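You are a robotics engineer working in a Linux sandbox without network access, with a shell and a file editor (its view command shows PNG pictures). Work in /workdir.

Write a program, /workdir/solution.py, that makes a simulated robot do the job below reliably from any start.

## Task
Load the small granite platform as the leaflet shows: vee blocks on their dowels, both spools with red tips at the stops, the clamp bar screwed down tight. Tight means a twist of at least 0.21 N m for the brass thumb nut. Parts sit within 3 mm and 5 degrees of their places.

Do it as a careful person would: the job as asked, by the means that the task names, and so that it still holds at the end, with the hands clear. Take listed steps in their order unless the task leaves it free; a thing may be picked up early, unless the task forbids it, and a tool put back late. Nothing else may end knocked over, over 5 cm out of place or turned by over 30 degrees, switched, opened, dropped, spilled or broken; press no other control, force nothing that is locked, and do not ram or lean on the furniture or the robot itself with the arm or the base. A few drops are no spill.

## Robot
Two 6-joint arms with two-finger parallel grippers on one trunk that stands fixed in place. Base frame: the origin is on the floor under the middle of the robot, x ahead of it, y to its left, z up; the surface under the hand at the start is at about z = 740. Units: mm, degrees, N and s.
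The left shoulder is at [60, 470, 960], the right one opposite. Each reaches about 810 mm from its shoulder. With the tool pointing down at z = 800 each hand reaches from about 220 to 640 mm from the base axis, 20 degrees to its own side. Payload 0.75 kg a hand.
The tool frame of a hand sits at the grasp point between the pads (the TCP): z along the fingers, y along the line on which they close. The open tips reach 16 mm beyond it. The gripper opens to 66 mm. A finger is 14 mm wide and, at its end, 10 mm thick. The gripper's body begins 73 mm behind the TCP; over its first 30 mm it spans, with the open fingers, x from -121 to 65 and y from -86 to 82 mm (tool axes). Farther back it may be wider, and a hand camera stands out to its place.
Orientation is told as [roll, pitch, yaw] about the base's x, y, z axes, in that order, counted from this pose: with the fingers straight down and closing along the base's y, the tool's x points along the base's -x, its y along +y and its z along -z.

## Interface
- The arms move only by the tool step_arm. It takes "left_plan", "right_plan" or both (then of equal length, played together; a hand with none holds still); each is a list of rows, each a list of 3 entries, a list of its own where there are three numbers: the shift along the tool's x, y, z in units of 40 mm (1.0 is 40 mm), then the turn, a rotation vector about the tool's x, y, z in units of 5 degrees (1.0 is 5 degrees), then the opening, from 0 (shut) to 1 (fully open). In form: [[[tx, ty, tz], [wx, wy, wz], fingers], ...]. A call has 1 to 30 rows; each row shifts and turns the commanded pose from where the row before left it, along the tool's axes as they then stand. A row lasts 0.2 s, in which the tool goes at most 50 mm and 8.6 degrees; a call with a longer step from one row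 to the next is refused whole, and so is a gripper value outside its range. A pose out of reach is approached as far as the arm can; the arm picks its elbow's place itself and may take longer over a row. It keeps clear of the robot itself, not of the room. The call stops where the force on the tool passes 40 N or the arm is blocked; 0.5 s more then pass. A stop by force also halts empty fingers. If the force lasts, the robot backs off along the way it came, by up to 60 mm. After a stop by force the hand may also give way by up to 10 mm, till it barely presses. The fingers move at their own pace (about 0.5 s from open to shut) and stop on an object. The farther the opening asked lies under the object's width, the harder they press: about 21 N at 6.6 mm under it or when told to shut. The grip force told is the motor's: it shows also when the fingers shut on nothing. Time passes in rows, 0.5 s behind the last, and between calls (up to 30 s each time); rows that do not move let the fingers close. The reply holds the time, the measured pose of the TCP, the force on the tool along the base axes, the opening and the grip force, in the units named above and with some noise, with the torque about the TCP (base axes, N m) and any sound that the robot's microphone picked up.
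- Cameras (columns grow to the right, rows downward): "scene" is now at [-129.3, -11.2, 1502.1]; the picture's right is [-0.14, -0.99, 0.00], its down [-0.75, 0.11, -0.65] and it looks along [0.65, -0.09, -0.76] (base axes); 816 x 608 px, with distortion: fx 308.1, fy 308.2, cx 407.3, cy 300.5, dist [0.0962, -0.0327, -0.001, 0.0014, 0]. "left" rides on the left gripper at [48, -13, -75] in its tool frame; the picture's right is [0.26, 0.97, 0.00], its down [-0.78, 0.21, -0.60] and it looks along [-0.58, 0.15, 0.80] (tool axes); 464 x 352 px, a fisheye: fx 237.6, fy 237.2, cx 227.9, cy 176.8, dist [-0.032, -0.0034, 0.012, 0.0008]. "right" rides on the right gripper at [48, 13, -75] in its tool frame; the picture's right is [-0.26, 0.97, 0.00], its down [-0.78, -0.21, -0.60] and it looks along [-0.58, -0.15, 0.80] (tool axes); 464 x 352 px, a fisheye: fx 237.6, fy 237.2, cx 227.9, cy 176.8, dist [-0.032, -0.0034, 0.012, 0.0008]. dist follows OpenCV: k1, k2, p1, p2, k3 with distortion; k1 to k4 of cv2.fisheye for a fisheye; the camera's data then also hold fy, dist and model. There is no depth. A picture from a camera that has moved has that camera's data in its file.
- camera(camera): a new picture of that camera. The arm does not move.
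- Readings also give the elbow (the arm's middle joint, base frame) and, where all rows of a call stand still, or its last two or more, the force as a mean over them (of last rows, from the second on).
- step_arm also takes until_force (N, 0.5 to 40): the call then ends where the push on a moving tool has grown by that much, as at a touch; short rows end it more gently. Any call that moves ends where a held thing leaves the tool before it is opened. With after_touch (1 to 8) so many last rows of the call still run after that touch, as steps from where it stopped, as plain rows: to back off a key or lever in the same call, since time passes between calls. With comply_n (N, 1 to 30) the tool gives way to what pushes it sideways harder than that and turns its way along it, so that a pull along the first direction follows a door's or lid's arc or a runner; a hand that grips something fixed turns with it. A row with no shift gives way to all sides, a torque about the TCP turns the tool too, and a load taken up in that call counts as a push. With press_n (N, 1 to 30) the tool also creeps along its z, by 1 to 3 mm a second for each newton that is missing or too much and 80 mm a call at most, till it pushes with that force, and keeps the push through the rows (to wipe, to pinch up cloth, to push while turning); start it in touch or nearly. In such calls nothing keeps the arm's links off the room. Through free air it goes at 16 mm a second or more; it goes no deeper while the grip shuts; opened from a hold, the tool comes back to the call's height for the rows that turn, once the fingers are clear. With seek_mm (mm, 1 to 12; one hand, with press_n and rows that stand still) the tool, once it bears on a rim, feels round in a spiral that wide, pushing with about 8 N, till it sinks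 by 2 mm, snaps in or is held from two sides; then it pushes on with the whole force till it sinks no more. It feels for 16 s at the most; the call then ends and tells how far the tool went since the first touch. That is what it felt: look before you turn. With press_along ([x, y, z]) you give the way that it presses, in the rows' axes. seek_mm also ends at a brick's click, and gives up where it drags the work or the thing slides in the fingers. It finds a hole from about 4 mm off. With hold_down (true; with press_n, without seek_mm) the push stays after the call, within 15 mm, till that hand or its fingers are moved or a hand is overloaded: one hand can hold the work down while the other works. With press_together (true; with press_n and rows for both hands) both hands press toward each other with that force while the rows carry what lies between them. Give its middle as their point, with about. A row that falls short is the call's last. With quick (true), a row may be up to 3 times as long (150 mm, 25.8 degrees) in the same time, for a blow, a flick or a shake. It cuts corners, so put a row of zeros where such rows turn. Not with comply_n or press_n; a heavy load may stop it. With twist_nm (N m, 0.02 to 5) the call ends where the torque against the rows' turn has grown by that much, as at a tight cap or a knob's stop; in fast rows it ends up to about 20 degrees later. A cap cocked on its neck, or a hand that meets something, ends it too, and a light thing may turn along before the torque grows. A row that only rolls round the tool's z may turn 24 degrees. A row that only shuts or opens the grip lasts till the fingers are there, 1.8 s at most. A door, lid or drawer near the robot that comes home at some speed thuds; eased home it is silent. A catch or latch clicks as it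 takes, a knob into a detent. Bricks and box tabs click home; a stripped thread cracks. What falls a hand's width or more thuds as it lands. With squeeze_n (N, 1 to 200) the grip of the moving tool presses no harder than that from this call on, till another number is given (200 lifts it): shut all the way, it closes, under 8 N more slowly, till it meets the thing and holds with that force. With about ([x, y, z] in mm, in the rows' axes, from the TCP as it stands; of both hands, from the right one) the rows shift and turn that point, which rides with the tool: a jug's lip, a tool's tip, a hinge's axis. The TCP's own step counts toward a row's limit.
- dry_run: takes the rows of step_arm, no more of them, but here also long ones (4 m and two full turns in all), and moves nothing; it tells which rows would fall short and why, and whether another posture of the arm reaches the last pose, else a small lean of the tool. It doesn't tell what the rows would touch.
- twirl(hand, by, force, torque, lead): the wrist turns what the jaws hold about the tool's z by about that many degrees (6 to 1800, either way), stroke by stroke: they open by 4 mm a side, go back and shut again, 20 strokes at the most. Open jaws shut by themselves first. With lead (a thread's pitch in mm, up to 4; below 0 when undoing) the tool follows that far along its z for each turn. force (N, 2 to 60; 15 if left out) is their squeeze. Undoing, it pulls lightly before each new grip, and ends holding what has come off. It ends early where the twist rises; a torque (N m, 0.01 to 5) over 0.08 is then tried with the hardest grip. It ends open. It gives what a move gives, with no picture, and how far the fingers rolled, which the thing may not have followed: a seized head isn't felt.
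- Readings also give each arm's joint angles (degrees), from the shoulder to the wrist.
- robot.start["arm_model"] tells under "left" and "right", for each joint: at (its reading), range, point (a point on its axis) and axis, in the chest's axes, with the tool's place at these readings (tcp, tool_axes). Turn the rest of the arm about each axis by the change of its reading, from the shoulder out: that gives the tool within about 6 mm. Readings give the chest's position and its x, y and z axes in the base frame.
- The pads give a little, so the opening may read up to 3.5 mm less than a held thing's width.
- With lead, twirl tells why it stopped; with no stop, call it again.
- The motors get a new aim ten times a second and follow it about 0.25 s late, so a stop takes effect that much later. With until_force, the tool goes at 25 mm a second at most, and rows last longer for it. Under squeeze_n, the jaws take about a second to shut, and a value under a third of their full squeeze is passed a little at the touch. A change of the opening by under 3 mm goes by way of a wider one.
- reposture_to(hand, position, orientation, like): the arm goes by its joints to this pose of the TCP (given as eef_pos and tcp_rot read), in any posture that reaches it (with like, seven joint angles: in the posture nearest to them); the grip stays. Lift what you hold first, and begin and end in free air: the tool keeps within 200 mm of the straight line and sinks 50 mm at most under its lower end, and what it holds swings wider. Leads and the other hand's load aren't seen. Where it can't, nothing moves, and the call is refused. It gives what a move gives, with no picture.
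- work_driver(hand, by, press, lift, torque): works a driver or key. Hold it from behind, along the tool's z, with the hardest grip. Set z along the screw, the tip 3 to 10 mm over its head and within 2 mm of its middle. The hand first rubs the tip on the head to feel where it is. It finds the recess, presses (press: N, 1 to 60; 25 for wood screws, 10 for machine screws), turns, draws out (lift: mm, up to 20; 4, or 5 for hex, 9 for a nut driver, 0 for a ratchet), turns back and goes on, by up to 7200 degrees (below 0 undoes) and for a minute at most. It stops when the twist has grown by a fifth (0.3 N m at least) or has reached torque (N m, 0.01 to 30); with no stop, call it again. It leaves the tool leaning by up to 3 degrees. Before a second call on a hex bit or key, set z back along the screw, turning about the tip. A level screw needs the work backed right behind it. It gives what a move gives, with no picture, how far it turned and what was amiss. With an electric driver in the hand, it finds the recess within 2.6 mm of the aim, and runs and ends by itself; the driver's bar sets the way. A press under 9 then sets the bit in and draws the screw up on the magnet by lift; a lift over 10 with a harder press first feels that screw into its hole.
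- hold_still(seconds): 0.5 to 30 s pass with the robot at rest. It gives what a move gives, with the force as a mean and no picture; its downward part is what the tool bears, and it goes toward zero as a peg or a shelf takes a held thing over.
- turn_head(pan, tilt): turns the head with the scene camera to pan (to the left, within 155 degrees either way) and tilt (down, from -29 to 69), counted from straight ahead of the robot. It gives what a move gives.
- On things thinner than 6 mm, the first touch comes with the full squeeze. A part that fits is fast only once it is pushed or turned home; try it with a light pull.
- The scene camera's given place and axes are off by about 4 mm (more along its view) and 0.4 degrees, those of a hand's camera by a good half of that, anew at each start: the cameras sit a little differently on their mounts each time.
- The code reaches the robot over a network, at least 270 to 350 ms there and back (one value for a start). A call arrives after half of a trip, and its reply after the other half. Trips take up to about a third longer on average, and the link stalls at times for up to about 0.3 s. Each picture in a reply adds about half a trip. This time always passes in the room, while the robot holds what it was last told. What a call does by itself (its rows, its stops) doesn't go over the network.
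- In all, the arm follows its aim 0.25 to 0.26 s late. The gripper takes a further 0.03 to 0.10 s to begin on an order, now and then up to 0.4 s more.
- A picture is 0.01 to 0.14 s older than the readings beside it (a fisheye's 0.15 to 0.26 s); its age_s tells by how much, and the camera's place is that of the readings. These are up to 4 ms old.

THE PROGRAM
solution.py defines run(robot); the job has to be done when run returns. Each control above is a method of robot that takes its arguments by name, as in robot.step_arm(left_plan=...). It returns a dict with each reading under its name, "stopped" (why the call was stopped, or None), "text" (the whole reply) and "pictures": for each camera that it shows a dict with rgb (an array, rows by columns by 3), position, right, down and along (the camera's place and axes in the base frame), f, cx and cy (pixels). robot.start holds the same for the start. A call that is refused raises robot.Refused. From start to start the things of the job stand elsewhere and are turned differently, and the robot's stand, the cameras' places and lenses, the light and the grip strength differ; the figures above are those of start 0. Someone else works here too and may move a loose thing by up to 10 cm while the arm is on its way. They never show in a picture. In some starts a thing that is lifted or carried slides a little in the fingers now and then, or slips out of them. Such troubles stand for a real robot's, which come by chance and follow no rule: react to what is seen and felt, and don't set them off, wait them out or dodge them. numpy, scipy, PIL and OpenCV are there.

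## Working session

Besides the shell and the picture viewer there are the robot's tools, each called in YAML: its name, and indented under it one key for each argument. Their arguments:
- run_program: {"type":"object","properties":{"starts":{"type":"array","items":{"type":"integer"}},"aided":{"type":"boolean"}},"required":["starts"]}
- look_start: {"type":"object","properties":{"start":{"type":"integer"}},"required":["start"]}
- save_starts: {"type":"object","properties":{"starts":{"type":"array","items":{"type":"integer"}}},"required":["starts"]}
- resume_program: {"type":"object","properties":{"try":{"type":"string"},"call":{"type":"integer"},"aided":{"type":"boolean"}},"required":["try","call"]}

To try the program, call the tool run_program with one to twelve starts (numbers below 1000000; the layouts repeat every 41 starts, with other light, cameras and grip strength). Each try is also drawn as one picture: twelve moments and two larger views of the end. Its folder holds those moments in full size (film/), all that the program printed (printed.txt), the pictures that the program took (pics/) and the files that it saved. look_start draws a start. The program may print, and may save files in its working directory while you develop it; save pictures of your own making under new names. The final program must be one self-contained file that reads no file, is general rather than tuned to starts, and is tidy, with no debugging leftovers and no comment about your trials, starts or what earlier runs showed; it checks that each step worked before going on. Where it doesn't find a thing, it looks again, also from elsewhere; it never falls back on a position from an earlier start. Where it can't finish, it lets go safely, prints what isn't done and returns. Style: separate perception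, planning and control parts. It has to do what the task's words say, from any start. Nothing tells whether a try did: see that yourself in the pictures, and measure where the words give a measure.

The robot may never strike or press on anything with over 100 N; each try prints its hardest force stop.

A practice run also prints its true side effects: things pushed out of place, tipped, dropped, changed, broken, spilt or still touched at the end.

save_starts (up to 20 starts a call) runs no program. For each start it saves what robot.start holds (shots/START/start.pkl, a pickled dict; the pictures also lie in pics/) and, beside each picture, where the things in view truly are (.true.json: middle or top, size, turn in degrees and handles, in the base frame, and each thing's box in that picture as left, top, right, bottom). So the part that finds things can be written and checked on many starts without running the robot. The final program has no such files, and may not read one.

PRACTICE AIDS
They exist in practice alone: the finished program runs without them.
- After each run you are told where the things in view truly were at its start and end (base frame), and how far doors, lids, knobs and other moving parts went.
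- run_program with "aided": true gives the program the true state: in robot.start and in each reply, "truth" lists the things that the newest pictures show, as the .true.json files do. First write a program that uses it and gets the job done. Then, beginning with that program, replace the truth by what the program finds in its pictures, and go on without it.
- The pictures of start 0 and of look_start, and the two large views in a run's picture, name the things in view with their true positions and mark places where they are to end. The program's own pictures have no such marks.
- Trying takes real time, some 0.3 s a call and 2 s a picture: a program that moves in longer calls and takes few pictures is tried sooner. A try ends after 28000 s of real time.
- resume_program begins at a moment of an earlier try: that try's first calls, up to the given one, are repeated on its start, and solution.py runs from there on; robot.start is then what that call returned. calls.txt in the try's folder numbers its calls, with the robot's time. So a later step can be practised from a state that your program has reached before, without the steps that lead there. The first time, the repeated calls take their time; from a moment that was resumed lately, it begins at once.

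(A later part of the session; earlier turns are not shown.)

```bash
cd /workdir && sed -n 330,600p src/b_vision.py
```

```text
        straight = least_turn([0, 0, 1.0], ahead)
        self.camera = camera @ straight
        steps = np.arange(-self.half, self.half + 1) / self.focal
        rays = unit(carry(straight, grid_of(steps, steps, 1.0)))
        pixels = picture.pixels(rays)
        paint = picture.sample(picture.mask(kind.paint).astype(np.float32), pixels) * 2 - 1
        hidden = ~picture.shows(pixels, 0) | (cast(others, rays)[0] < distance - 0.6 * kind.radius)
        self.image = np.where(hidden & (paint < 0), 0, paint).reshape(len(steps), -1).astype(np.float32)

    def pixels(self, points):
        seen = carry(inv(self.camera), points)
        return seen[..., :2] / seen[..., 2:] * self.focal + self.half

    def match(self, pose):
        """Slide the part's silhouette over the patch's middle; gives the agreement and the pose that is moved there."""
        drawn = np.zeros(self.image.shape, np.uint8)
        solids = [s for s in self.kind.shape.solids if s.paint != 'hole']
        for solid in sorted(solids, key=lambda s: -norm(carry(pose, s.middle) - self.eye)):
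            hull = cv2.convexHull((self.pixels(carry(pose, solid.corners)) * 16).astype(np.int32))
            cv2.fillConvexPoly(drawn, hull, int(solid.paint == self.kind.paint), cv2.LINE_8, 4)
        ring = cv2.dilate(drawn, np.ones((9, 9))) - drawn
        if not ring.any():
            return 0.0, pose
        x, y, w, h = cv2.boundingRect(drawn + ring)
        pattern = (drawn / drawn.sum() - ring / ring.sum())[y:y + h, x:x + w].astype(np.float32) / 2
        scores = cv2.matchTemplate(self.image, pattern, cv2.TM_CCORR)
        covering = np.pad(drawn + ring, 2 * self.half)[3 * self.half + y::-1, 3 * self.half + x::-1]
        _, score, _, (u, v) = cv2.minMaxLoc(scores * covering[:scores.shape[0], :scores.shape[1]])
        middle = carry(pose, self.kind.middle)
        ray = self.camera[:3, :3] @ np.r_[self.pixels(middle) + [u - x, v - y] - self.half, self.focal]
        return score, shift(self.eye + ray * (middle[2] - self.eye[2]) / ray[2] - middle) @ pose


def fit_part(picture, camera, part, others, spread, reaches=(8, 5, 3, 2)):
    """Fit a part's pose, which may shift and turn about its middle along the room's axes."""
    seen = inv(camera)
    return Fit(picture, part.kind.shape, seen @ part.pose, others, seen @ shift(part.middle), spread, reaches, 2.0)


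def paint_rays(picture, camera, kind):
    """The rays, in the room, to the blobs of a part's paint; the largest blob comes first."""
    _, _, stats, centres = cv2.connectedComponentsWithStats(picture.mask(kind.paint).astype(np.uint8))
    rays = []
    for area, centre in sorted(zip(stats[1:, cv2.CC_STAT_AREA], map(tuple, centres[1:])), reverse=True)[:30]:
        ray = camera[:3, :3] @ picture.rays(centre)[0]
        distance = (camera[2, 3] - TABLE_Z) / max(-ray[2], 1e-6)
        if distance < 1600 and area >= max(8, 70 * (picture.focal[0] / distance) ** 2):
            rays.append(ray)
    return rays


def at_height(camera, ray, z):
    return camera[:3, 3] + ray * (z - camera[2, 3]) / ray[2]


def match_part(picture, camera, kind, ray, stand, others):
    """The agreement and pose of a part that shows on a ray and lies as `stand` does, but for its place and yaw."""
    spot = at_height(camera, ray, carry(stand, kind.mark)[2])
    patch = Patch(picture, camera, spot, kind, others)
    axial = kind.round and abs(stand[2, 2]) > 0.99
    poses = [turn(2, yaw) @ stand for yaw in rad(np.arange(0, 1 if axial else 360, 10 if kind is BAR else 15))]
    pose = max((patch.match(shift(spot - carry(pose, kind.mark)) @ pose) for pose in poses), key=lambda m: m[0])[1]
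    return max((patch.match(turned_about(pose, turn(2, yaw), carry(pose, kind.middle)))
                for yaw in rad([0] if axial else [-6, -3, 0, 3, 6])), key=lambda m: m[0])


def stands_on(room, camera, kind, ray):
    """The ways in which a part that shows on a ray may lie, each with a handicap for the less usual ones."""
    stands = []
    for floor in (TABLE_Z, PLATE_Z, PLATE_Z - 12):
        spot = at_height(camera, ray, floor + 12)
        if room.in_work_area(spot) and floor in room.floors(spot, 20):
            stands += [(shift(0, 0, floor) @ rest, 0.06 * (k > 0) + 0.08 * (floor > TABLE_Z))
                       for k, rest in enumerate(kind.rests[:1] if kind is SPOOL else kind.rests)]
    tip = at_height(camera, ray, POCKET_Z + 85)
    if kind is SPOOL and room.in_work_area(tip) and TABLE_Z in room.floors(tip, -20):
        stands.append((shift(0, 0, POCKET_Z + 50), 0.0))
    for stud in [room.platform @ seat.pose for seat in room.empty_seats(kind) if kind is NUT]:
        if norm(at_height(camera, ray, stud[2, 3] + 14)[:2] - stud[:2, 3]) < 14:
            stands += [(shift(0, 0, stud[2, 3] + z) @ kind.rests[k], 0.0) for z, k in ((THREAD_START, 0), (0, 0), (0, 2))]
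    if kind is BAR and any(seat.kind is SPOOL for seat in room.seated):
        if PLATE_Z in room.floors(at_height(camera, ray, PLATE_Z + BAR_TOP), 0):
            stands.append((shift(0, 0, PLATE_Z + BAR_TOP - 15), 0.04))
    return stands


@functools.lru_cache(maxsize=None)
def leaning_rests(kind):
    """The turns in which a part may lean on something."""
    if kind.round:
        return [kind.resting(turn(0, angle)) for angle in rad(np.arange(42, 140, 12) if kind is SPOOL else np.arange(0, 181, 18))]
    pitches = rad([-16, -8, 0, 8, 16] if kind is BAR else [-65, -40, -20, 0, 20, 40, 65])
    return [kind.resting(turn(1, pitch) @ turn(0, roll)) for pitch in pitches for roll in np.linspace(0, np.pi, 9)]


def leans_on(room, camera, kind, ray):
    """The ways in which a part that shows on a ray may lean on, or lie on top of, other things."""
    floors = [floor for floor in (TABLE_Z, PLATE_Z - 6) if room.in_work_area(at_height(camera, ray, floor + 15))
              and min(room.floors(at_height(camera, ray, floor + 15), 20), key=lambda z: abs(z - floor)) - floor in (-6, 0, 6)]
    heights = [floor + lift for floor in floors for lift in ((0,) if floor == TABLE_Z else (4, 24, 46, 70))]
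    return [(shift(0, 0, z) @ rest, 0.12) for z in heights for rest in leaning_rests(kind)]


def is_borne(room, part):
    """Whether a part that seems to lie on the platform has its middle over it."""
    return not part.on_platform or max(room.floors(part.middle, 0), default=TABLE_Z) > TABLE_Z


def meets(part, camera, ray):
    """Whether a ray in the room passes within a few millimetres of a part."""
    ahead = ray * norm(part.middle - camera[:3, 3])
    rays = unit(ahead + carry(least_turn([0, 0, 1.0], ray), grid_of([-4, 0, 4], [-4, 0, 4], 0)))
    return np.isfinite(cast([(part.kind.shape, shift(-camera[:3, 3]) @ part.pose)], rays)[0]).any()


def is_hidden(part, camera, others):
    """Whether other things cover much of a part."""
    corners = carry(inv(camera) @ part.pose, part.kind.shape.corners[::3])
    return (cast(others, unit(corners))[0] < norm(corners, axis=1) - 5).mean() > 0.25


def find_parts(picture, camera, room, kind, others, near=None, thorough=False):
    """The loose parts of one kind in a picture, all or those within 130 mm of a point; the clearest comes first.

    With `thorough`, a part that does not plainly lie level is tried in every way in which it may have fallen.
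    """
    def matches_on(ray, stands):
        tried = [(match_part(picture, camera, kind, ray, stand, others), handicap) for stand, handicap in stands]
        return [(score - handicap, pose) for (score, pose), handicap in tried if is_borne(room, Part(kind, pose))]

    found = []
    for ray in paint_rays(picture, camera, kind):
        taken = [part for _, part in found] + [part for part in room.seated.values() if part.kind is kind]
        if near is not None and norm(np.cross(near - camera[:3, 3], ray)) > 130:
            continue
        if any(meets(part, camera, ray) for part in taken):
            continue
        matches, kept = matches_on(ray, stands_on(room, camera, kind, ray)), 3
        if thorough and max([score for score, _ in matches], default=0) < 0.82:
            matches, kept = matches + matches_on(ray, leans_on(room, camera, kind, ray)), 10
        matches.sort(key=lambda match: -match[0])
        if matches and matches[0][0] > 0.5:
            part = Part(kind, matches[0][1], [pose for score, pose in matches[1:kept] if score > matches[0][0] - 0.15])
            if kind is SPOOL and not part.in_pocket:
                part.lookalikes.append(turned_about(part.pose, turn(2, np.pi), part.mark))
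            if kind is NUT and not part.pose[2, 2] > 0.9:
                part.lookalikes.append(part.pose @ turned_about(np.eye(4), UPSIDE_DOWN, [0, 0, 10.9]))
            if kind is BAR:
                part.lookalikes += [part.pose @ shift(x, 0, 0) for x in (-45, -30, -15, 15, 30, 45)]
            if all(norm(part.mark - other.mark) > 17 for other in taken):
                found.append((matches[0][0], part))
    return [part for _, part in sorted(found, key=lambda match: -match[0])[:len(room.empty_seats(kind))]]


class Calibration:
    """Where one hand truly is. The joints' offsets and the arm's place are learnt from views of the platform."""

    SPREAD = np.r_[rad([1.5] * 6), 7, 7, 5, 1, 1, 1, rad([0.4] * 3)]
    SCATTER = np.diag(np.r_[[0.8] * 3, rad([0.25] * 3)] ** 2)
    DRIFT = np.diag(np.r_[[3.0] * 3, rad([0.8] * 3)] ** 2)

    def __init__(self, model, told, mount):
        self.model, self.told, self.mount = model, told, mount
        self.errors, self.views = np.zeros(15), []
        self.local = np.eye(4)      # what the newest view adds; it holds only near that view

    def tool(self, q):
        return shift(self.errors[6:9]) @ self.model.pose(q + self.errors[:6]) @ twist(self.errors[9:]) @ self.local

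    def joints(self, tools):
        """The readings at which the tool truly has these poses, and the reach left over."""
        q, left = self.model.solve(shift(-self.errors[6:9]) @ tools @ inv(twist(self.errors[9:]) @ self.local))
        return q - self.errors[:6], left

    def learn(self, q, tool, weight, lasting):
        self.local = np.eye(4)
        noise = inv(weight + np.eye(6) * 1e-6)
        if lasting:
            self.views = self.views[:6] + self.views[6:][-30:] + [(q, tool, inv(noise + self.SCATTER))]
            for _ in range(3):
                total, pull = np.diag(self.SPREAD ** -2.0), -self.errors / self.SPREAD ** 2
                for at, seen, trust in self.views:
                    now = self.tool(at)
                    miss = untwist(inv(now) @ seen)
                    slope = np.c_[self.model.jacobian(at), np.r_[now[:3, :3].T, np.zeros((3, 3))], np.eye(6)]
                    trust = trust / np.sqrt(1 + miss @ trust @ miss / 20)
                    total, pull = total + slope.T @ trust @ slope, pull + slope.T @ trust @ miss
                self.errors = self.errors + np.linalg.solve(total, pull)
        self.local = twist(self.DRIFT @ np.linalg.solve(self.DRIFT + noise, untwist(inv(self.tool(q)) @ tool)))


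class Sight:
    """A picture of a hand's camera, with the hand's pose at that moment."""

    def __init__(self, picture, calibration, opening, room):
        self.picture, self.calibration, self.room = picture, calibration, room
        self.q = calibration.model.solve(picture.pose @ calibration.told)[0]
        self.covers = finger_bodies(calibration.mount, opening)

    @property
    def tool(self):
        return self.calibration.tool(self.q)

    @property
    def camera(self):
        return self.tool @ inv(self.calibration.mount)

    def locate_hand(self, lasting=True):
        """Set the hand's pose right by the platform; tells whether the platform showed well enough."""
        mount, guess = self.calibration.mount, inv(self.camera) @ self.room.platform
        shape, others = self.room.landmark, self.covers + self.room.bodies(self.camera, landmark=False)
        if self.calibration.views:
            fits = [Fit(self.picture, shape, guess, others, mount, [4, 4, 4, 1.2, 1.2, 1.2], reaches)
                    for reaches in ((5, 3, 2), (12, 8, 5, 3, 2))]
            fit = max(fits, key=lambda fit: fit.count)
        if not self.calibration.views or fit.share < 0.6:
            fit = register_platform(self.picture, shape, guess, mount, others)
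        if fit.share < 0.6 or fit.count < 40:
            return False
        self.calibration.learn(self.q, self.room.platform @ inv(fit.pose) @ mount, fit.weight, lasting)
        return True

    def measure(self, part, spread, poses=None):
        """The best fit of a part, from its pose or from several, the likeliest first; the fit's pose is the room's."""
        others = self.covers + self.room.bodies(self.camera, without=part)
        scale = self.picture.focal[0] / norm(part.middle - self.camera[:3, 3])
        wide = float(np.clip(1.2 * spread[0] * scale, 5, 14))
        fits = [(fit_part(self.picture, self.camera, Part(part.kind, pose), others, spread, reaches), 0.06 * (k > 0))
                for k, pose in enumerate(poses or [part.pose]) for reaches in ((4, 3, 2), (wide, 0.6 * wide, 3, 2))]
        fit = max(fits, key=lambda found: found[0].share - found[1])[0]
        fit.pose = self.camera @ fit.pose
        return fit

    def measure_loose(self, part, poses):
        """The best fit of a loose part from several poses; where it lies level on the table, it stays so."""
        fits = [self.measure(part, [4, 4, 7, 10, 10, 6] if Part(part.kind, pose).awkward else [3, 3, 1, 0.5, 0.5, 4], [pose])
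                for pose in poses]
        handicaps = [0.06 * (k > 0) + 0.08 * Part(part.kind, pose).awkward for k, pose in enumerate(poses)]
        return fits[np.argmax([fit.share - handicap for fit, handicap in zip(fits, handicaps)])]

    def check_seat(self, seat):
        """The fit of the part in a seat, and whether it sits right; None where too little of it shows to tell."""
        part = self.room.seated[seat]
        fit = self.measure(part, [2, 2, 3, 2, 2, 2])
        off = offset(fit.pose, part.pose)
        across = inv(part.pose)[:2, :3] @ off[3:] if seat.kind.round else off[3:]
        right = (fit.share > seat.kind.least_share and norm(off[:2]) < 2.3 and -3.5 < off[2] < 2.5 + 2 * (seat.kind is NUT)
                 and norm(across) < rad(4))
        note('  seat', seat.name, round(fit.share, 2), fit.count, fit.expected, off[:3], deg(off[3:]), fit.doubt[:3], right)
        return fit, right if fit.expected >= 30 else None

    def measure_held(self, kind, gripped):
        """The pose in the tool's frame of the part between the fingers, and whether it has left the pose `gripped`."""
        mount = self.calibration.mount
        others = self.covers + self.room.bodies(self.camera)

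        def fit_from(pose, spread):
            fits = (Fit(self.picture, kind.shape, mount @ pose, others, mount @ shift(PAD), spread, reaches, 2.5)
                    for reaches in ((4, 3, 2), (12, 8, 5, 3, 2)))
            return max(fits, key=lambda fit: fit.share)

        best = steady = fit_from(gripped, [2, 1, 2, 0.6, 2, 2])
        for angle in (0, -12, 12, -25, 25, -45, 45):
            for x, z in ((0, 0), (0, 5), (5, 0), (-5, 0)):
                if best.share < 0.8:
                    fit = fit_from(shift(x, 0, z) @ turned_about(gripped, turn(1, rad(angle)), PAD), [3, 1.5, 3, 3, 8, 6])
                    best = fit if fit.share > best.share + 0.05 else best
        if best.share < kind.least_share or best.count < 25:
            return None, True
        self.covers = self.covers + [(kind.shape, best.pose)]
        return inv(mount) @ best.pose, best is not steady
```

```bash
cd /workdir && cat src/c_planning.py
```

```text
# ======================================================================================
# Planning: obstacles, grips, ways of the arm
# ======================================================================================

def skin(corners, spacing):
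    """Points all over a convex piece."""
    corners = np.asarray(corners, float)
    points = [corners]
    for a, b, c in corners[ConvexHull(corners).simplices]:
        n = int(2 * max(norm(a - b), norm(b - c), norm(c - a)) / spacing) + 1
        i, j = np.array([(i, j) for i in range(n + 1) for j in range(n + 1 - i)]).T[..., None] / n
        points.append(a + (b - a) * i + (c - a) * j)
    points = np.concatenate(points)
    _, first = np.unique((points / spacing).round(), axis=0, return_index=True)
    return np.r_[corners, points[first]]


FINGER_SKIN = np.concatenate([skin(piece, spacing) for piece, spacing in zip(finger_pieces(), (4.5, 9, 12))])
BODY_SKIN = np.concatenate([skin(box(-22, 22, -86, 86, -103, -73), 11), skin(box(-121, -22, -24, 24, -135, -82), 11),
                            skin(box(-38, 38, -38, 38, -240, -103), 25)])
CAMERA_SKIN = skin([(x, y, z) for x, z in ((41, -80), (55, -70), (65, -84), (51, -95)) for y in (2, 26)], 7)


def hand_skin(side, opening):
    """Points on a hand in its tool frame, and the room to be left round each."""
    finger = FINGER_SKIN + [0, opening / 2, 0]
    points = np.concatenate([finger, finger * [1, -1, 1], BODY_SKIN, CAMERA_SKIN * [1, -SIDES[side], 1]])
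    return points, np.interp(-points[:, 2], [-12, 20, 75, 130], [1.0, 1.8, 3, 7])


@functools.lru_cache(maxsize=None)
def body_corners(side):
    points = np.r_[BODY_SKIN, CAMERA_SKIN * [1, -SIDES[side], 1]]
    return points[ConvexHull(points).vertices]


@functools.lru_cache(maxsize=None)
def part_skin(kind):
    return np.concatenate([skin(box(*bounds[:6]), 7) for bounds in kind.bulk])


class Obstacles:
    """Boxes and cylinders that the hands keep clear of."""

    def __init__(self, placed):
        self.placed = placed
        bounds = np.array([b[:6] for _, b in placed], float).reshape(-1, 3, 2)
        self.frames = np.array([inv(pose @ shift(b.mean(1))) for (pose, _), b in zip(placed, bounds)])
        self.halves = (bounds[..., 1] - bounds[..., 0]) / 2
        self.round = np.array([len(b) > 6 for _, b in placed])

    @classmethod
    def of(cls, room, without=None):
        fixed = [(-2000, 2000, -2000, 2000, -400, -68), (-93, 93, -153, 153, -68, -12), (-68, 68, -115, 115, -12, 0)]
        for s in (-1, 1):
            y = s * STUD_Y
            fixed += [(-8, 8, y - 8, y + 8, 0, POST_TOP, True), (-4, 4, y - 4, y + 4, 0, STUD_TOP, True),
                      (STOP_X, 64, s * SLOT - 6, s * SLOT + 6, 0, 35)]
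            fixed += [(x - 3, x + 3, s * d - 3, s * d + 3, 0, DOWEL_TOP, True) for x in (-SLOT, SLOT) for d in (16, 60)]
        placed = [(room.platform, bounds) for bounds in fixed]
        placed += [(room.leaflet, (-8, 60, -220, 220, -30, 315)), (np.eye(4), STAND)]
        placed += [(room.pallet, (-78, 78, -38, 38, 0, 35))] * (room.pallet is not None)
        for part in room.parts(without):
            placed += [(part.pose, bounds) for bounds in part.kind.bulk]
            placed += [(part.pose, (-18, 18, -18, 18, 20, 58, True))] * part.in_pocket
        return cls(placed)

    def plus(self, pose, bulk):
        return Obstacles(self.placed + [(pose, bounds) for bounds in bulk])

    def distances(self, points, which=slice(None)):
        frames, halves = self.frames[which], self.halves[which]
        local = np.abs(points @ frames[:, :3, :3].transpose(0, 2, 1) + frames[:, None, :3, 3])
        round_ = self.round[which]
        local[round_, :, 0], local[round_, :, 1] = np.hypot(local[round_, :, 0], local[round_, :, 1]), 0
        out = local - halves[:, None]
        most = np.maximum(np.maximum(out[..., 0], out[..., 1]), out[..., 2])
        np.maximum(out, 0, out=out)
        return np.sqrt(np.einsum('ijk,ijk->ij', out, out)) + np.minimum(most, 0)

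    def gaps(self, pose, points):
        """The room, up to 25 mm, round each of the points that ride on a pose."""
        points = carry(pose, points)
        near = self.distances(points[::25]).min(1) < 60
        return self.distances(points, near).min(0, initial=25.0)

    def clearance(self, pose, points, margins):
        return (self.gaps(pose, points) - margins).min()


def effort(calibration, tools):
    """How awkward tool poses are for an arm; infinite where it cannot take them."""
    q, left = calibration.joints(tools)
    tilt = deg(np.arccos(np.clip(-tools[..., 2, 2], -1, 1)))
    leeway = deg(calibration.model.leeway(q))
    cost = (tilt / 50) ** 2 + np.maximum(0, 2.5 - left / 13) ** 2 + np.maximum(0, 1.1 - leeway / 16) ** 2
    cost += 0.5 * np.maximum(0, 4 - leeway) ** 2
    return np.where((left > 4) & (leeway > 0.3) & (tilt < 72), cost, np.inf)


def backed_off(tool, distance):
    """The pose from which an empty hand comes in: back along the fingers and up."""
    return shift(unit(np.array([0, 0, 1.0]) - 1.5 * tool[:3, 2]) * distance) @ tool


class Station:
    """The ways in which one hand can grip a part at one pose, and lift it by `rise`.

    `gap` is the room on either side of the part between the open fingers. Only the grips that are `wanted` are
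    looked at, each in the first `count` of the makeshifts.
    """

    def __init__(self, hand, kind, pose, rise, gap, obstacles, wanted, stopover=False, count=1):
        self.hand, self.kind, self.pose, self.rise, self.gap, self.obstacles = hand, kind, pose, rise, gap, obstacles
        self.stopover, twins = stopover, kind.twins
        if kind.round and abs(pose[2, 2]) < 0.97:
            pose = pose @ turn(2, np.arctan2(-pose[2, 0], pose[2, 1]))
            twins = twins[::12] if stopover else twins
        self.tools = np.concatenate([(pose @ twins)[:, None] @ grips for grips in kind.makeshifts[:count]])
        self.costs = np.full(self.tools.shape[:2], np.inf)
        fit = (self.tools[..., 2, 2] < -0.3) & wanted
        fit[fit] = (self.tools[fit][:, 2, :3] @ body_corners(hand.side).T).min(1) + self.tools[fit][:, 2, 3] > TABLE_Z + 3
        tools = self.tools[fit]
        self.costs[fit] = (effort(hand.calibration, tools) + effort(hand.calibration, shift(0, 0, rise) @ tools)) / 2
        self.costs += np.repeat([cost for _, _, cost in MAKESHIFTS[:count]], len(twins))[:, None]
        self.checked = np.zeros(self.costs.shape, bool)
        self.with_part = None

    @property
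    def grip_costs(self):
        return self.costs.min(0)

    def confirm(self, grip):
        """Whether the cheapest way with this grip is known to be clear; if it is not known, it is checked."""
        way = self.costs[:, grip].argmin(), grip
        if self.checked[way]:
            return True
        self.checked[way] = True
        self.with_part = self.with_part or self.obstacles.plus(self.pose, self.kind.bulk)
        points, margins = hand_skin(self.hand.side, min(self.kind.widths[grip] + 2 * self.gap, FULL_OPENING))
        tool, room = self.tools[way], 3.0
        for distance in (0, 12, 26, 45):
            room = min(room, (self.with_part.gaps(backed_off(tool, distance), points) / margins).min())
            if room < 0.6:
                break
        reachable = room >= 0.6 and np.isfinite(effort(self.hand.calibration, backed_off(tool, 45)))
        self.costs[way] += 0.4 * (3 - room) ** 2 + 15 * max(1 - room, 0) if reachable else np.inf
        return False


class Leg:
    """One carry by one hand, from a station to another one."""

    def __init__(self, part, start, end, seat):
        self.part, self.start, self.end, self.seat, self.hand = part, start, end, seat, start.hand
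        self.grip = 0

    def cost(self):
        """The cost of the best grip; stopovers are many, and are not checked for room yet."""
        while True:
            costs = self.start.grip_costs + self.end.grip_costs + self.part.kind.grip_costs
            self.grip = costs.argmin()
            if np.isinf(costs[self.grip]) or all(s.confirm(self.grip) for s in (self.end, self.start) if not s.stopover):
                return costs[self.grip]

    def confirm(self):
        return self.end.confirm(self.grip) and self.start.confirm(self.grip)

    def pose_at(self, station):
        return station.tools[station.costs[:, self.grip].argmin(), self.grip] @ inv(self.part.kind.grips[self.grip])


def free_places(room, kind, obstacles, rests):
    """Poses on the open table at which a part may be laid down to be gripped anew, each with a cost."""
    x0, y0, _ = room.platform[:3, 3]
    spots = grid_of(x0 + np.arange(-205, 40, 24.0), y0 + np.arange(-336, 400, 24.0), TABLE_Z + 25)
    spots = spots[obstacles.distances(spots, slice(1, None)).min(0) > 40]
    chance, points, places = np.random.default_rng(len(spots)), part_skin(kind)[::3], []
    for k in chance.integers(len(spots), size=600 if len(spots) else 0):
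        rest = rests[chance.integers(len(rests))]
        pose = shift(spots[k, 0], spots[k, 1], TABLE_Z) @ turn(2, chance.uniform(-np.pi, np.pi)) @ rest
        placed = carry(pose, points)
        gap = obstacles.distances(placed, slice(1, None)).min()
        edge = min(placed[:, 0].min() - (x0 - 270), placed[:, 1].min() - (y0 - 410))
        if gap > 22 and edge > 25:
            rolls = kind.round and abs(pose[2, 2]) < 0.9
            places.append((pose, 25 / gap + (25 + 60 * rolls) / edge + 1.0 * rolls * abs(pose[1, 2])))
    return places[:260]


def plate_places(room, obstacles):
    """Poses between the dowels at which one hand may leave a vee block for the other, each with a cost."""
    poses = [room.platform @ shift(0, y, 0) @ turn(2, yaw) for y in (-24, 0, 24) for yaw in rad(np.arange(0, 180, 15))]
    gaps = [obstacles.distances(carry(pose, part_skin(VEE)), slice(3, None)).min() for pose in poses]
    return [(pose, 25 / gap + 0.3) for pose, gap in zip(poses, gaps) if gap > 10]


def rise_of(part):
    """How far a part has to be lifted to be free of what it lies in."""
    if part.on_platform:
        return 32.0
    return 30.0 if part.in_pocket else 15.0


def pick_stations(room, hands, part, shun, cramped=False):
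    """Both hands' ways to grip a loose part; `shun` lists grips that failed, which are then thought less of."""
    kind, obstacles = part.kind, Obstacles.of(room, without=part)
    gap = 4.0 if part.on_platform or cramped else 6.5
    count = 1 if not cramped else len(MAKESHIFTS) if part.on_platform and not kind.round else 2
    stations = [Station(hand, kind, part.pose, rise_of(part), gap, obstacles, kind.usual | cramped, count=count)
                for hand in hands]
    for station in stations:
        for hand, failed, tool in shun:
            if hand is station.hand and failed is kind:
                alike = np.einsum('...ij,ij', station.tools[..., :3, :3], tool[:3, :3]) > 2.9
                station.costs += 1.5 * (alike & (norm(station.tools[..., :3, 3] - tool[:3, 3], axis=-1) < 40))
    return stations


def stopovers(hands, kind, obstacles, places, wanted):
    """For each free place, its cost and both hands' ways to grip a part there."""
    return [(cost, [Station(hand, kind, pose, rise_of(Part(kind, pose)), 6.5, obstacles, wanted, stopover=True)
                    for hand in hands]) for pose, cost in places]


def plan_carry(room, hands, parts, seat, shun=(), reluctance=0.0):
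    """The first leg of the easiest way to bring one of the parts to a seat, directly or by a stopover; or None."""
    kind, target = seat.kind, room.platform @ seat.pose
    routes = [(part, pick_stations(room, hands, part, shun),
               [Station(hand, kind, target, seat.rise + 4, 3.5, Obstacles.of(room, without=part), kind.usual)
                for hand in hands]) for part in parts]
    options = [(0.0, [Leg(part, start, end, seat)]) for part, starts, ends in routes for start, end in zip(starts, ends)]
    direct = cheapest(options)
    if direct is not None and direct.total < 2.5 + reluctance:
        return direct
    obstacles = Obstacles.of(room, without=parts[0] if len(parts) == 1 else None)
    places = free_places(room, kind, obstacles, kind.rests[:1]) + (plate_places(room, obstacles) if kind is VEE else [])
    for cost, stops in stopovers(hands, kind, obstacles, places, kind.usual):
        options += [(0.7 + reluctance + cost, [Leg(part, start, stops[i], None), Leg(part, stops[j], end, seat)])
                    for part, starts, ends in routes for i, start in enumerate(starts) for j, end in enumerate(ends)]
    return cheapest(options)


def plan_clearing(room, hands, part, shun=()):
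    """A leg that brings a part to the open table, where it lies rightly or can be set right from; or None."""
    kind, obstacles = part.kind, Obstacles.of(room, without=part)
    picks = [(1.0 * cramped, pick_stations(room, hands, part, shun, cramped)) for cramped in (False, True)]
    places = [(pose, cost + 0.4 * k) for k, rest in enumerate(kind.rests[:1] + kind.toppling)
              for pose, cost in free_places(room, kind, obstacles, [rest])]
    stops = stopovers(hands, kind, obstacles, places, True)
    if stops and kind is not SPOOL:
        righting = [np.min([cost + both[k].grip_costs for cost, both in stops], axis=0) + kind.grip_costs for k in (0, 1)]
        for cost, both in stopovers(hands, kind, obstacles, free_places(room, kind, obstacles, kind.rests[1:2]), True):
            stops.append((cost + 2 + min(min((stop.grip_costs + on).min() for stop, on in zip(both, righting)), 8), both))
    stops = [(cost + 6 * (norm(both[0].pose[:2, 3] - part.middle[:2]) < 50), both) for cost, both in stops]
    return cheapest([(extra + cost, [Leg(part, start, stop, None)])
                     for cost, both in stops for extra, starts in picks for start, stop in zip(starts, both)])


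def can_tip(room, part):
    """Whether a part is the bar, on its side on the table, with room to be tipped over onto its pad."""
    tipped = carry(shift(-25 * part.pose[:3, 2]) @ part.pose, part_skin(part.kind))
    return (part.kind is BAR and part.on_side and not part.awkward and room.is_safe(tipped.mean(0), False)
            and Obstacles.of(room, without=part).distances(tipped, slice(1, None)).min() > 8)


def plan_drag(room, hands, part):
    """A hand, its pose with the shut fingertips on top of a part, and a shift that gives it room or tips it over."""
    kind, obstacles = part.kind, Obstacles.of(room, without=part)
    points, walls = carry(part.pose, part_skin(kind)), slice(3 if part.on_platform else 1, None)
    funnel = np.concatenate([cylinder(0, 0, 22 + z / 2, z, z + 10, 12) for z in (0, 20, 40)]) + top_at(part, part.middle)

    def crowding(move):
        return sum(np.exp(-obstacles.distances(some + move, walls).min(0) / 12).mean() for some in (points, funnel))

    def keeps_clear(move):
        gaps = [obstacles.distances(points + move * share, walls).min() for share in np.linspace(0, 1, 7)]
        return min(gaps) > min(gaps[0] - 1.5, 2) and room.is_safe(part.middle + move, part.on_platform)

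    moves = [level(angle) * length for angle in rad(np.arange(0, 360, 15)) for length in (15, 25, 40, 60)]
    moves.sort(key=lambda move: crowding(move) + norm(move) / 2000 + 10 * (not keeps_clear(move)))
    if can_tip(room, part):
        moves[0] = -25 * part.pose[:3, 2] * [1, 1, 0]
    spots = carry(part.pose, [kind.middle + [x, 0, 0] for x in ((0, -40, 40) if kind is BAR else (0,))])
    spots = [top_at(part, spot) for spot in spots]
    wishes = [(tilt, heading, roll) for tilt in rad(np.arange(0, 46, 9)) for heading in rad(np.arange(0, 360, 20))
              for roll in rad(np.arange(0, 360, 30))]
    tools = np.array([tool_pose(spot, *wish) @ shift(-TIP) for spot in spots for wish in wishes])
    for move in moves[:16:3]:
        costs = np.array([effort(hand.calibration, tools) + effort(hand.calibration, shift(move) @ tools)
                          + effort(hand.calibration, shift(0, 0, 40) @ tools) for hand in hands])
        costs += np.repeat([norm(spot[:2] - part.middle[:2]) / 30 for spot in spots], len(wishes))
        for k, i in zip(*np.unravel_index(np.argsort(costs, axis=None)[:600], costs.shape)):
            way = [tools[i], shift(move) @ tools[i], shift(move / 2) @ tools[i], backed_off(tools[i], 20), backed_off(tools[i], 45)]
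            if np.isfinite(costs[k, i]) and all(obstacles.clearance(tool, *hand_skin(hands[k].side, 0)) > 1.5 for tool in way):
                return hands[k], tools[i], move
    raise Setback(f'no hand can get at the {kind.name}')


def top_at(part, point):
    """The point of a part's upper side that is above another one."""
    above = np.array([point[0], point[1], part.middle[2] + 200])
    depth = cast([(part.kind.shape, shift(-above) @ part.pose)], unit(grid_of([-2, 0, 2], [-2, 0, 2], -200.0)))[0].min()
    return above - UP * min(depth, 200)


def plan_lay_down(hand):
    """A pose on the open table for the held part, however it sits in the fingers."""
    kind, obstacles = hand.part.kind, Obstacles.of(hand.room)
    points, margins = hand_skin(hand.side, hand.opening + 12)
    hanging = tool_pose([0, 0, 0]) @ hand.held
    hanging[2, 3] -= min(carry(hanging, kind.shape.corners)[:, 2].min(), -TIP[2] - 4)
    for rest in kind.rests[:1 if kind is SPOOL else 2] + [hanging]:
        places = free_places(hand.room, kind, obstacles, [rest])
        poses = [(pose @ twin, cost) for pose, cost in places for twin in (kind.twins[:1] if rest is hanging else kind.twins)]
        tools = np.array([pose for pose, _ in poses]).reshape(-1, 4, 4) @ inv(hand.held)
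        costs = (effort(hand.calibration, tools) + [cost for _, cost in poses]
                 + norm(tools[:, :3, 3] - hand.tool[:3, 3], axis=1) / 300)
        for k in np.argsort(costs)[:150]:
            if costs[k] < 8 and min(obstacles.clearance(backed_off(tools[k], d), points, margins) for d in (0, 20, 45)) > 0:
                return poses[k][0]
    raise Setback(f'there is no place to lay the {kind.name} down')


def plan_first_turn(hand, tool, stud):
    """Poses that turn a held nut clockwise about its stud, as far as the arm has room for."""
    obstacles, tools = Obstacles.of(hand.room), [tool]
    for angle in rad(np.arange(6, 91, 6)):
        turned = turned_about(tool, turn(2, -angle), stud)
        q, left = hand.calibration.joints(turned)
        if left < 16 or hand.model.leeway(q) < rad(3) or obstacles.clearance(turned, *hand_skin(hand.side, NUT_OPENING)) < 1:
            break
        tools.append(turned)
    return tools


STROKE_STEP = rad(6)
NUT_OPENING = 40.0


def plan_strokes(room, hands, nut):
    """The hand that can sweep widest round a nut on its stud, and its poses, clockwise, in the nut's frame."""
    obstacles, seat = Obstacles.of(room, without=nut), shift(nut.pose[0, 3], nut.pose[1, 3], PLATE_Z + BAR_TOP)
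    headings = np.array([turn(2, -angle) for angle in np.arange(0, 2 * np.pi - 1e-6, STROKE_STEP)])
    best = (0.0, None, None)
    for hand in hands:
        points, margins = hand_skin(hand.side, NUT_OPENING)
        for tilt in range(-55, 56, 5):
            sweep = headings @ NUT.grips[tilt // 5]
            q, left = hand.calibration.joints(seat @ sweep)
            free = (left > 20) & (hand.model.leeway(q) > rad(4))
            free[free] = [obstacles.clearance(tool, points, margins) > 0.5 for tool in seat @ sweep[free]]
            smooth = free & np.roll(free, -1) & (np.abs(np.roll(q, -1, 0) - q).max(1) < 3.5 * STROKE_STEP)
            for first in np.nonzero(smooth)[0]:
                count = np.r_[np.roll(smooth, -first)[:30], False].argmin()
                merit = count * (1 - (tilt / 75) ** 2) + 0.01 * np.roll(left, -first)[:count + 1].min()
                if count >= 4 and merit > best[0]:
                    best = merit, hand, np.roll(sweep, -first, 0)[:count + 1]
    if best[1] is None:
        raise Setback('no hand has room to turn the nut')
    return best[1:]


def plan_deep_grip(hand, nut, tools):
    """The first pose of a sweep, with the fingers as far over the nut as they can go and stay clear of the bar."""
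    obstacles, (points, margins) = Obstacles.of(hand.room, without=nut), hand_skin(hand.side, NUT_OPENING)
    margins = margins + 2.0 * (points[:, 2] > 5)
    for lift in range(4):
        deep = [shift(0, 0, lift) @ tool @ shift(0, 0, 4) for tool in tools]
        if all(obstacles.clearance(tool, points, margins) > 0 for tool in deep):
            return deep[0]
    return tools[0]


def cheapest(options):
    """The first leg of the cheapest option; an option's grips are checked for room only when it is in the lead."""
    queue = [(0.0, k) for k in range(len(options))]
    for _ in range(60000):
        if not queue:
            break
        bound, k = heapq.heappop(queue)
        extra, legs = options[k]
        cost = extra + sum(leg.cost() for leg in legs)
        if cost <= bound + 1e-9 and all(leg.confirm() for leg in legs[::-1]):
            legs[0].total = cost
            return legs[0]
        if np.isfinite(cost):
            heapq.heappush(queue, (cost, k))
    return None


def tool_pose(position, tilt=0.0, heading=0.0, roll=0.0):
    """The fingers point down, leaning by `tilt` toward `heading`."""
    return shift(position) @ turn(2, heading) @ turn(1, -tilt) @ turn(2, roll) @ turn(1, np.pi)


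def plan_view(hand, obstacles, point, distance, heading=None, tilt=0.0):
    """A pose from which the hand's camera sees a point clear of the open fingers, as near as can be to a wish."""
    model = hand.calibration.model
    outward = np.arctan2(*(point - model.shoulder)[1::-1])
    heading = outward if heading is None else heading
    spot = inv(hand.calibration.mount)[:3, 3] + distance * unit(np.array([-0.3, 0.15 * SIDES[hand.side], 1]))
    wishes = np.array([(t, outward + h, r) for t in rad(np.arange(0, 56, 8)) for h in rad(np.arange(-90, 91, 15))
                       for r in rad([-40, 0, 40])])
    tools = np.array([tool_pose(point, *wish) @ shift(-spot) for wish in wishes])
    costs = effort(hand.calibration, tools) + (wishes[:, 1] - heading) ** 2 + 4 * (wishes[:, 0] - tilt) ** 2
    costs += 0.3 * np.abs(wishes[:, 2])
    for k in np.argsort(costs)[:80]:
        if np.isfinite(costs[k]) and obstacles.clearance(tools[k], *hand_skin(hand.side, FULL_OPENING)) > 14:
            return tools[k]
    return None


def raised(calibration, q, height):
    """The joints with the tool lifted to a height, and drawn in as far as the arm's length calls for."""
    model, tool = calibration.model, calibration.tool(q)
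    tool = shift(0, 0, max(height - tool[2, 3], 0)) @ tool
    wrist = carry(tool, [0, 0, -model.HAND]) - model.shoulder
    out = norm(wrist[:2])
    spare = np.sqrt(max(592 ** 2 - wrist[2] ** 2, 1)) - out
    lifted = calibration.joints(shift(*(wrist[:2] / out * min(spare, 0)), 0) @ tool)[0]
    if abs(lifted[3] - q[3]) > rad(25):     # a nearly straight wrist would whip round
        lifted[3:] = q[3:]
    return np.clip(lifted, model.LOW + rad(3), model.HIGH - rad(3))


def way_room(calibration, obstacles, waypoints, points, margins, wish, least):
    """By how much a way keeps the distance `wish`, unless that is under `least`; next to its ends less is asked."""
    tools = []
    for a, b in zip(waypoints, waypoints[1:]):
        count = int(np.abs((b - a) * [650, 650, 500, 250, 250, 130]).max() / 14) + 1
        tools += [calibration.tool(a + (b - a) * k / count) for k in range(count)]
    tools.append(calibration.tool(waypoints[-1]))
    first, last = (obstacles.clearance(tools[k], points, margins) for k in (0, -1))
    gone = np.r_[0, np.cumsum(norm(np.diff([tool[:3, 3] for tool in tools], axis=0), axis=1))] * wish / 120
    asked = np.minimum(np.minimum(first + gone, last + gone[-1] - gone) - 3, wish)
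    room = np.inf
    for k in np.argsort(np.arange(len(tools)) % 5, kind='stable'):
        room = min(room, obstacles.clearance(tools[k], points, margins) - asked[k])
        if room < least:
            break
    return room


def plan_way(hand, obstacles, start, goal, points, margins):
    """Joint waypoints from one posture to another, as low over the things in between as may be."""
    calibration, ways = hand.calibration, [[goal]]
    for rung, height in itertools.product((400, 60), (800, 850, 890, 915, 940, 975, 1010)):
        down_to_start, last = ([raised(calibration, q, z) for z in np.arange(height, calibration.tool(q)[2, 3] + 8, -rung)]
                               for q in (start, goal))
        first = down_to_start[::-1]
        ways += [way + [goal] for way in ([last, first, first + last] if first and last else [first + last]) if way]
        ways += [first + [hand.home] + last + [goal]] * (height > 950)
    for wish in (14, 5):
        best = (-4.0, None)
        for way in ways:
            room = way_room(calibration, obstacles, [start] + way, points, margins, wish, best[0])
            if room >= 0:
                return way
            best = max(best, (room, way), key=lambda found: found[0])
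        if best[1] is not None:
            return best[1]
    raise Setback(f'no clear way for the {hand.side} hand')
```

```bash
cd /workdir && cat src/d_control.py; cat dev/guard.py; cat dev/trace.py; cat dev/full.py
```

```text
# ======================================================================================
# Control
# ======================================================================================

def note(*words):
    """Development trace."""


class Link:
    """The robot with its newest readings."""

    def __init__(self, robot):
        self.robot, self.readings = robot, dict(robot.start)

    def call(self, name, **arguments):
        try:
            reply = getattr(self.robot, name)(**arguments)
        except self.robot.Refused as refusal:
            raise Setback(f'{name} was refused: {refusal}') from None
        self.readings.update(reply)
        return reply

    def picture(self, camera):
        return Picture(self.call('camera', camera=camera)['pictures'][camera])


class Arm:
    """Moves one arm along joint paths and makes up for the sag and friction of its joints."""

    SAG = rad([0, 0.19, 0.08, 0, 0.17, 0])          # for each N m of the arm's own weight
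    GIVE = rad([1.0, 0.22, 0.25, 0.7, 1.2, 4.0])    # for each N m from outside

    def __init__(self, link, side):
        self.link, self.side, self.model = link, side, Kinematics(side)
        self.goal = self.q              # where the motors' aim takes the joints if nothing is in the way
        self.slack = np.zeros(6)        # how far the aim is ahead of that, within the joints' friction
        self.command = self.aim(self.goal, self.slack)
        self.fingers = FULL_OPENING

    def reading(self, name):
        return np.array(self.link.readings[f'{self.side}_{name}'], float)

    @property
    def read_pose(self):
        rotation = Rotation.from_euler('xyz', self.reading('tcp_rot'), degrees=True).as_matrix()
        return frame(rotation * [-1, 1, -1], self.reading('eef_pos'))

    @property
    def q(self):
        return self.model.solve(self.read_pose)[0]

    @property
    def opening(self):
        return float(self.reading('opening'))

    def friction(self, q):
        """How far an aim has to be ahead before the joint slides."""
        return rad([0.15, 0.53, 0.4, 0.1, 0.21, 0.12] + np.abs(self.model.load(q)) * [0, 0.08, 0, 0, 0, 0])

    def aim(self, goal, ahead):
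        return self.model.pose(goal + ahead - self.SAG * self.model.load(goal))

    def bend(self, goal, push):
        """How far the joints give way when the tool pushes with a force, given in N along the base's axes."""
        tool, points, axes = self.model.chain(goal)
        return self.GIVE * (np.cross(axes, tool[:3, 3] - points) @ push) / 1000

    def take_stock(self):
        """In free air: go on from the joints' readings, and put a part of what they are off down to the aim."""
        q = self.q
        off = untwist(inv(self.model.pose(self.goal)) @ self.read_pose)
        note('      stock', off[:3], deg(off[3:]), deg(q - self.goal), self.side, 'J', (deg([q, self.goal, self.slack, self.friction(q)]).round(2).tolist()))
        size = norm(off[:3]) / 5 + deg(norm(off[3:]))
        self.command = self.command @ twist(off * np.clip(0.2 + 0.3 * size, 0.35, 0.8))
        self.goal, self.slack = q, self.model.solve(self.command)[0] + self.SAG * self.model.load(q) - q

    def rows_to(self, goal, keenness=8.0, push=None, stride=1.0):
        """The rows that take the joints to a goal, where the tool is to `push` on what it touches."""
        band = self.friction(goal)
        self.slack = np.clip(self.slack + np.clip(keenness * (goal - self.goal), -2 * band, 2 * band), -band, band)
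        a, b = self.command, self.aim(goal, self.slack + (0 if push is None else self.bend(goal, push)))
        self.goal, self.command, step = goal, b, untwist(inv(a) @ b)
        ways = [a] + between(a, b, int(max(norm(step[:3]) / 47, deg(norm(step[3:])) / 8.2) / stride) + 1)
        steps = [untwist(inv(c) @ d) for c, d in zip(ways, ways[1:])]
        return [[(s[:3] / 40).tolist(), (deg(s[3:]) / 5).tolist(), self.fingers / FULL_OPENING] for s in steps]

    def finger_rows(self, *openings):
        self.fingers = float(np.clip(openings[-1], 0, FULL_OPENING))
        return [[[0, 0, 0], [0, 0, 0], float(np.clip(opening / FULL_OPENING, 0, 1))] for opening in openings]

    def send(self, rows, **options):
        """Play rows; tells why the robot stopped, if it did."""
        for k in range(0, len(rows), 30):
            stopped = self.link.call('step_arm', **{self.side + '_plan': rows[k:k + 30]}, **options)['stopped']
            if stopped:
                self.start_afresh()
                return stopped
        return None

    def play(self, goals, keenness=8.0, pushes=None, **options):
        pushes = pushes or [None] * len(goals)
        return self.send([row for goal, push in zip(goals, pushes) for row in self.rows_to(goal, keenness, push)], **options)

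    def relax(self):
        """Aim at the place where the joints are, so that the tool stops pushing on what it touches."""
        self.goal, self.slack = self.q, self.friction(self.q) * [0, 1, 0, 0, 0, 0]
        self.play([self.goal])

    def start_afresh(self):
        """After a stop the robot's aim is the pose that it reads."""
        self.goal, self.slack, self.command = self.q, self.SAG * self.model.load(self.q), self.read_pose

    def follow(self, goal, pace, **options):
        """Go straight, in the joints, to a goal at about `pace` mm a row."""
        start = self.goal
        ways = [self.model.pose(start + (goal - start) * s) for s in np.linspace(0, 1, 7)]
        steps = np.array([untwist(inv(a) @ b) for a, b in zip(ways, ways[1:])])
        size = 6 * max(norm(steps[:, :3], axis=1).max(), 250 * norm(steps[:, 3:], axis=1).max())
        count = int(max(size, 200 * np.abs(goal - start).max()) / pace) + 1
        return self.play([start + (goal - start) * k / count for k in range(1, count + 1)], **options)

    def set_fingers(self, opening):
        self.send(self.finger_rows(opening))

    def close_on(self, width):
        """Shut the fingers, slowly where they meet a thing of about this width."""
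        self.send(self.finger_rows(width + 2, width - 3, 0))


class Hand(Arm):
    """An arm with its camera, moving to true poses in the room."""

    def __init__(self, link, side):
        super().__init__(link, side)
        self.home = self.model.solve(tool_pose([320, 270 * SIDES[side], 1000]))[0]
        self.parking = self.model.solve(tool_pose([290, 430 * SIDES[side], 1010]))[0]
        self.start_pose, self.room, self.calibration = self.read_pose, None, None
        self.part = None                # the part between the fingers
        self.gripped = self.held = None     # its pose in the tool's frame when it was gripped, and as last seen

    @property
    def tool(self):
        return self.calibration.tool(self.q)

    def joints(self, tool, point=PAD):
        """The readings for a pose; at the end of its reach the tool leans outward a little, about a point."""
        pivot = carry(tool, point)
        axis = unit(np.cross(tool[:3, 2], pivot - self.model.shoulder))
        for lean in rad(np.arange(0, 6.1, 0.5)):
            q, left = self.calibration.joints(turned_about(tool, twist(np.r_[0, 0, 0, axis * lean]), pivot))
            if left > 3 and self.model.leeway(q) > rad(-1):
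                return q
        raise Setback(f'a pose is out of the {self.side} hand\'s reach')

    def look(self):
        return Sight(self.link.picture(self.side), self.calibration, self.opening + 2.0 * (self.part is not None),
                     self.room)

    def skin(self):
        points, margins = hand_skin(self.side, max(self.opening, self.fingers))
        if self.part is None:
            return points, margins
        load = carry(self.held, part_skin(self.part.kind))
        return np.r_[points, load], np.r_[margins, np.full(len(load), 2.0)]

    def free_move(self, goal, pace):
        self.take_stock()
        stopped = self.follow(goal, pace)
        if stopped:
            raise Setback(f'the {self.side} hand stopped: {stopped}')

    def travel(self, goal):
        """Go round the things in the room to a posture."""
        self.calibration.local = np.eye(4)
        way = plan_way(self, Obstacles.of(self.room), self.q, goal, *self.skin())
        for k, waypoint in enumerate(way):
            near = norm(self.calibration.tool(waypoint)[:3, 3] - self.tool[:3, 3]) < 140 and k in (0, len(way) - 1)
            self.free_move(waypoint, 18 if near else 34 if self.part is None else 28)

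    def park(self):
        if np.abs(self.q - self.parking).max() > rad(4):
            self.travel(self.parking)

    def miss(self, tool, point=PAD):
        """How far a point of the tool, and the tool's turn, are from where they are to be; in the tool's axes."""
        return untwist(shift(-np.asarray(point)) @ inv(self.tool) @ tool @ shift(point))

    def nudge(self, tool, point=PAD):
        """One short step in free air toward a pose; what is right already is left as it is."""
        self.take_stock()
        miss = self.miss(tool, point)
        if norm(miss[:3]) > 5 or norm(miss[3:]) > rad(3):
            stopped = self.follow(self.joints(tool, point), 8)
        else:
            slope = self.model.jacobian(self.goal)
            slope[:3] += np.cross(slope[3:].T, point).T
            weigh = np.kron(np.eye(2), self.tool[:3, :3]) * np.r_[1, 1, 0.4, [1 / rad(0.6)] * 3][:, None]
            slope, miss = weigh @ slope, weigh @ miss
            change = np.linalg.solve(slope.T @ slope + np.eye(6) / rad(2.0) ** 2, slope.T @ miss)
            stopped = self.play([self.goal + change], keenness=25)
        if stopped:
            raise Setback(f'the {self.side} hand met something: {stopped}')

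    def settle(self, tool, tolerance):
        """Come to rest at a pose in free air."""
        for attempt in range(4):
            miss = self.miss(tool)
            miss, turned = self.tool[:3, :3] @ miss[:3] * [1, 1, 0.6], deg(norm(miss[3:]))
            if norm(miss) < tolerance and turned < tolerance:
                return
            if attempt > 1 and norm(miss) > 5:
                raise Setback(f'the {self.side} hand does not get to its place')
            self.nudge(tool)

    def glide(self, tools, **options):
        """Pass through poses, one a row, going on from the last aim whatever the tool touches."""
        return self.play([self.joints(tool) for tool in tools], **options)


import os as _os, sys as _sys, threading as _threading, time as _time, traceback as _traceback
_plain_run = run


def run(robot):
    def _bite():
        print('WATCHDOG', flush=True)
        for f in _sys._current_frames().values():
            print(''.join(_traceback.format_stack(f)[-6:]), flush=True)
        _os._exit(3)
    dog = _threading.Timer(globals().get('LIMIT', 900), _bite)
    dog.daemon = True
    dog.start()
    t0 = _time.time()
    try:
        _plain_run(robot)
    finally:
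        dog.cancel()
        print('real', round(_time.time() - t0), 'cpu', round(_time.process_time()), flush=True)

import pickle as _pickle, sys as _sys2, types as _types, io as _io
np.set_printoptions(precision=1,suppress=True,linewidth=220)
_L=[None,0,None]
_log=open('log.txt','w')
def note(*w):
    print('[%d %s]'%(_L[1],_L[0].readings.get('clock') if _L[0] else ''),*w,file=_log,flush=True)
def say(*w):
    note(*w);print('[%d %s]'%(_L[1],_L[0].readings.get('clock') if _L[0] else ''),*w,flush=True)
_call=Link.call
def _counted(self,name,**a):
    _L[0]=self;_L[1]+=1
    r=_call(self,name,**a)
    if name=='camera':
        Image.fromarray(np.asarray(r['pictures'][a['camera']]['rgb'])[...,:3]).save('c%04d_%s.jpg'%(_L[1],a['camera']),quality=92)
    else:
        for s in SIDES:
            if s+'_plan' in a or a.get('hand')==s:
                note('      .',name,s,len(a.get(s+'_plan',())),np.array(r[s+'_eef_pos']),'F',np.array(r[s+'_ft_force']),'T',np.array(r[s+'_ft_torque'])*10,'o',r[s+'_opening'],r[s+'_grasp_force'],r['stopped'] or '',r.get('sound') or '')
    return r
from PIL import Image
Link.call=_counted
def _shared():
    return list(KINDS)+list(SEATS)+[k.shape for k in KINDS]
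def _module():
    m=_types.ModuleType(__name__);m.__dict__.update(globals());_sys2.modules[__name__]=m
def checkpoint(state,tag=''):
    _module();link=_L[0];sh=_shared()
    class P(_pickle.Pickler):
        def persistent_id(s,o):
            if o is link.robot: return 'robot'
            for i,x in enumerate(sh):
                if o is x: return i
    pics=link.readings.pop('pictures',None)
    with open('ck_%d.pkl'%_L[1],'wb') as f: P(f).dump((link,state))
    note('CHECKPOINT',tag)
def restore(robot,run,call):
    _module();sh=_shared()
    class U(_pickle.Unpickler):
        def persistent_load(s,i): return robot if i=='robot' else sh[i]
    link,state=U(open('/workdir/runs/%s/ck_%d.pkl'%(run,call),'rb')).load()
    _L[0],_L[1]=link,call
    link.readings.update(robot.start)
    return state

LIMIT=4500
_step=Job.step
def _traced(self):
    checkpoint(self,'step');return _step(self)
Job.step=_traced
_fill,_tighten=Job.fill,Job.tighten
def _f(self,seat): _fill(self,seat);say('filled',seat.name)
def _t(self,seat): _tighten(self,seat);say("tight" if seat in self.tight else "snug",seat.name)
Job.fill,Job.tighten=_f,_t
MOST_SETBACKS=6
_call2=Link.call
_T={}
def _truthful(self,name,**a):
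    r=_call2(self,name,**a);t=r.get('truth')
    if t is not None:
        t=t.get('things',t) if isinstance(t,dict) else t
        for x in t:
            key=str({k:v for k,v in x.items() if k not in('box','size','foot_top_z')})
            if _T.get(key,-9)<_L[1]-40: note('        TRUE',key.replace('.0','').replace("'",''))
            _T[key]=_L[1]
        self.readings.pop('truth',None);_T['last']=t
    return r
Link.call=_truthful
```

```bash
cd /workdir && cat dev/lg.sh; ls runs | tail -15; grep -n "SETBACK\|leg \|filled" runs/029_start41/log.txt | cut -c1-200 | head -60
```

```text
#!/bin/bash
# lg.sh run from to : compact log
awk -v a=$2 -v b=$3 '{n=substr($1,2)+0} /^\[/ && n>=a && n<=b' /workdir/runs/$1/log.txt | sed 's/step_arm //; s/  */ /g; s/\[ /[/g; s/T \[[^]]*\] o/o/; s/^\[\([0-9]*\) [0-9.]*\]/\1/' | cut -c1-${4:-150}
027_start30
027_start31
028_start28
029_start22
029_start24
029_start41
029_start42
029_start50
029_start51
029_start54
029_start62
029_start66
029_start69
029_start70
029_start71
32:[20 61.0] leg vee block right 6 330 far left vee block 2.6
77:[44 107.7] filled far left vee block
85:[47 122.5] leg vee block left 0 0 None 3.7
91:[50 134.1] SETBACK the vee block is not where it was
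105:[57 157.9] leg vee block left 0 0 None 3.7
156:[81 201.9] leg vee block right 6 345 far right vee block 1.8
202:[105 246.0] filled far right vee block
209:[108 256.0] leg vee block left 0 25 near left vee block 0.5
266:[135 310.4] filled near left vee block
272:[138 321.6] leg vee block left 3 340 None 3.4
318:[159 360.7] leg vee block right 0 340 near right vee block 0.4
368:[184 402.0] filled near right vee block
376:[187 416.6] leg spool left 1 50 None 4.2
432:[212 477.7] leg spool left 0 115 left spool 1.0
480:[235 532.3] filled left spool
489:[239 546.0] leg spool right 1 295 None 4.7
514:[252 568.3] SETBACK the spool is not in the fingers
529:[257 589.5] SETBACK the right hand stopped: stopped in row 6 (right hand): the force on the tool passed its limit at 40 N (the readings are from after the stop); the commanded pose is now the meas
539:[261 601.1] SETBACK the right hand stopped: stopped in row 7 (right hand): the force on the tool passed its limit at 46 N (the readings are from after the stop); the commanded pose is now the meas
571:[275 632.9] SETBACK the spool is not where it was
585:[281 649.2] SETBACK the spool is not where it was
599:[287 665.7] SETBACK the spool is not where it was
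613:[293 682.9] SETBACK the spool is not where it was
```

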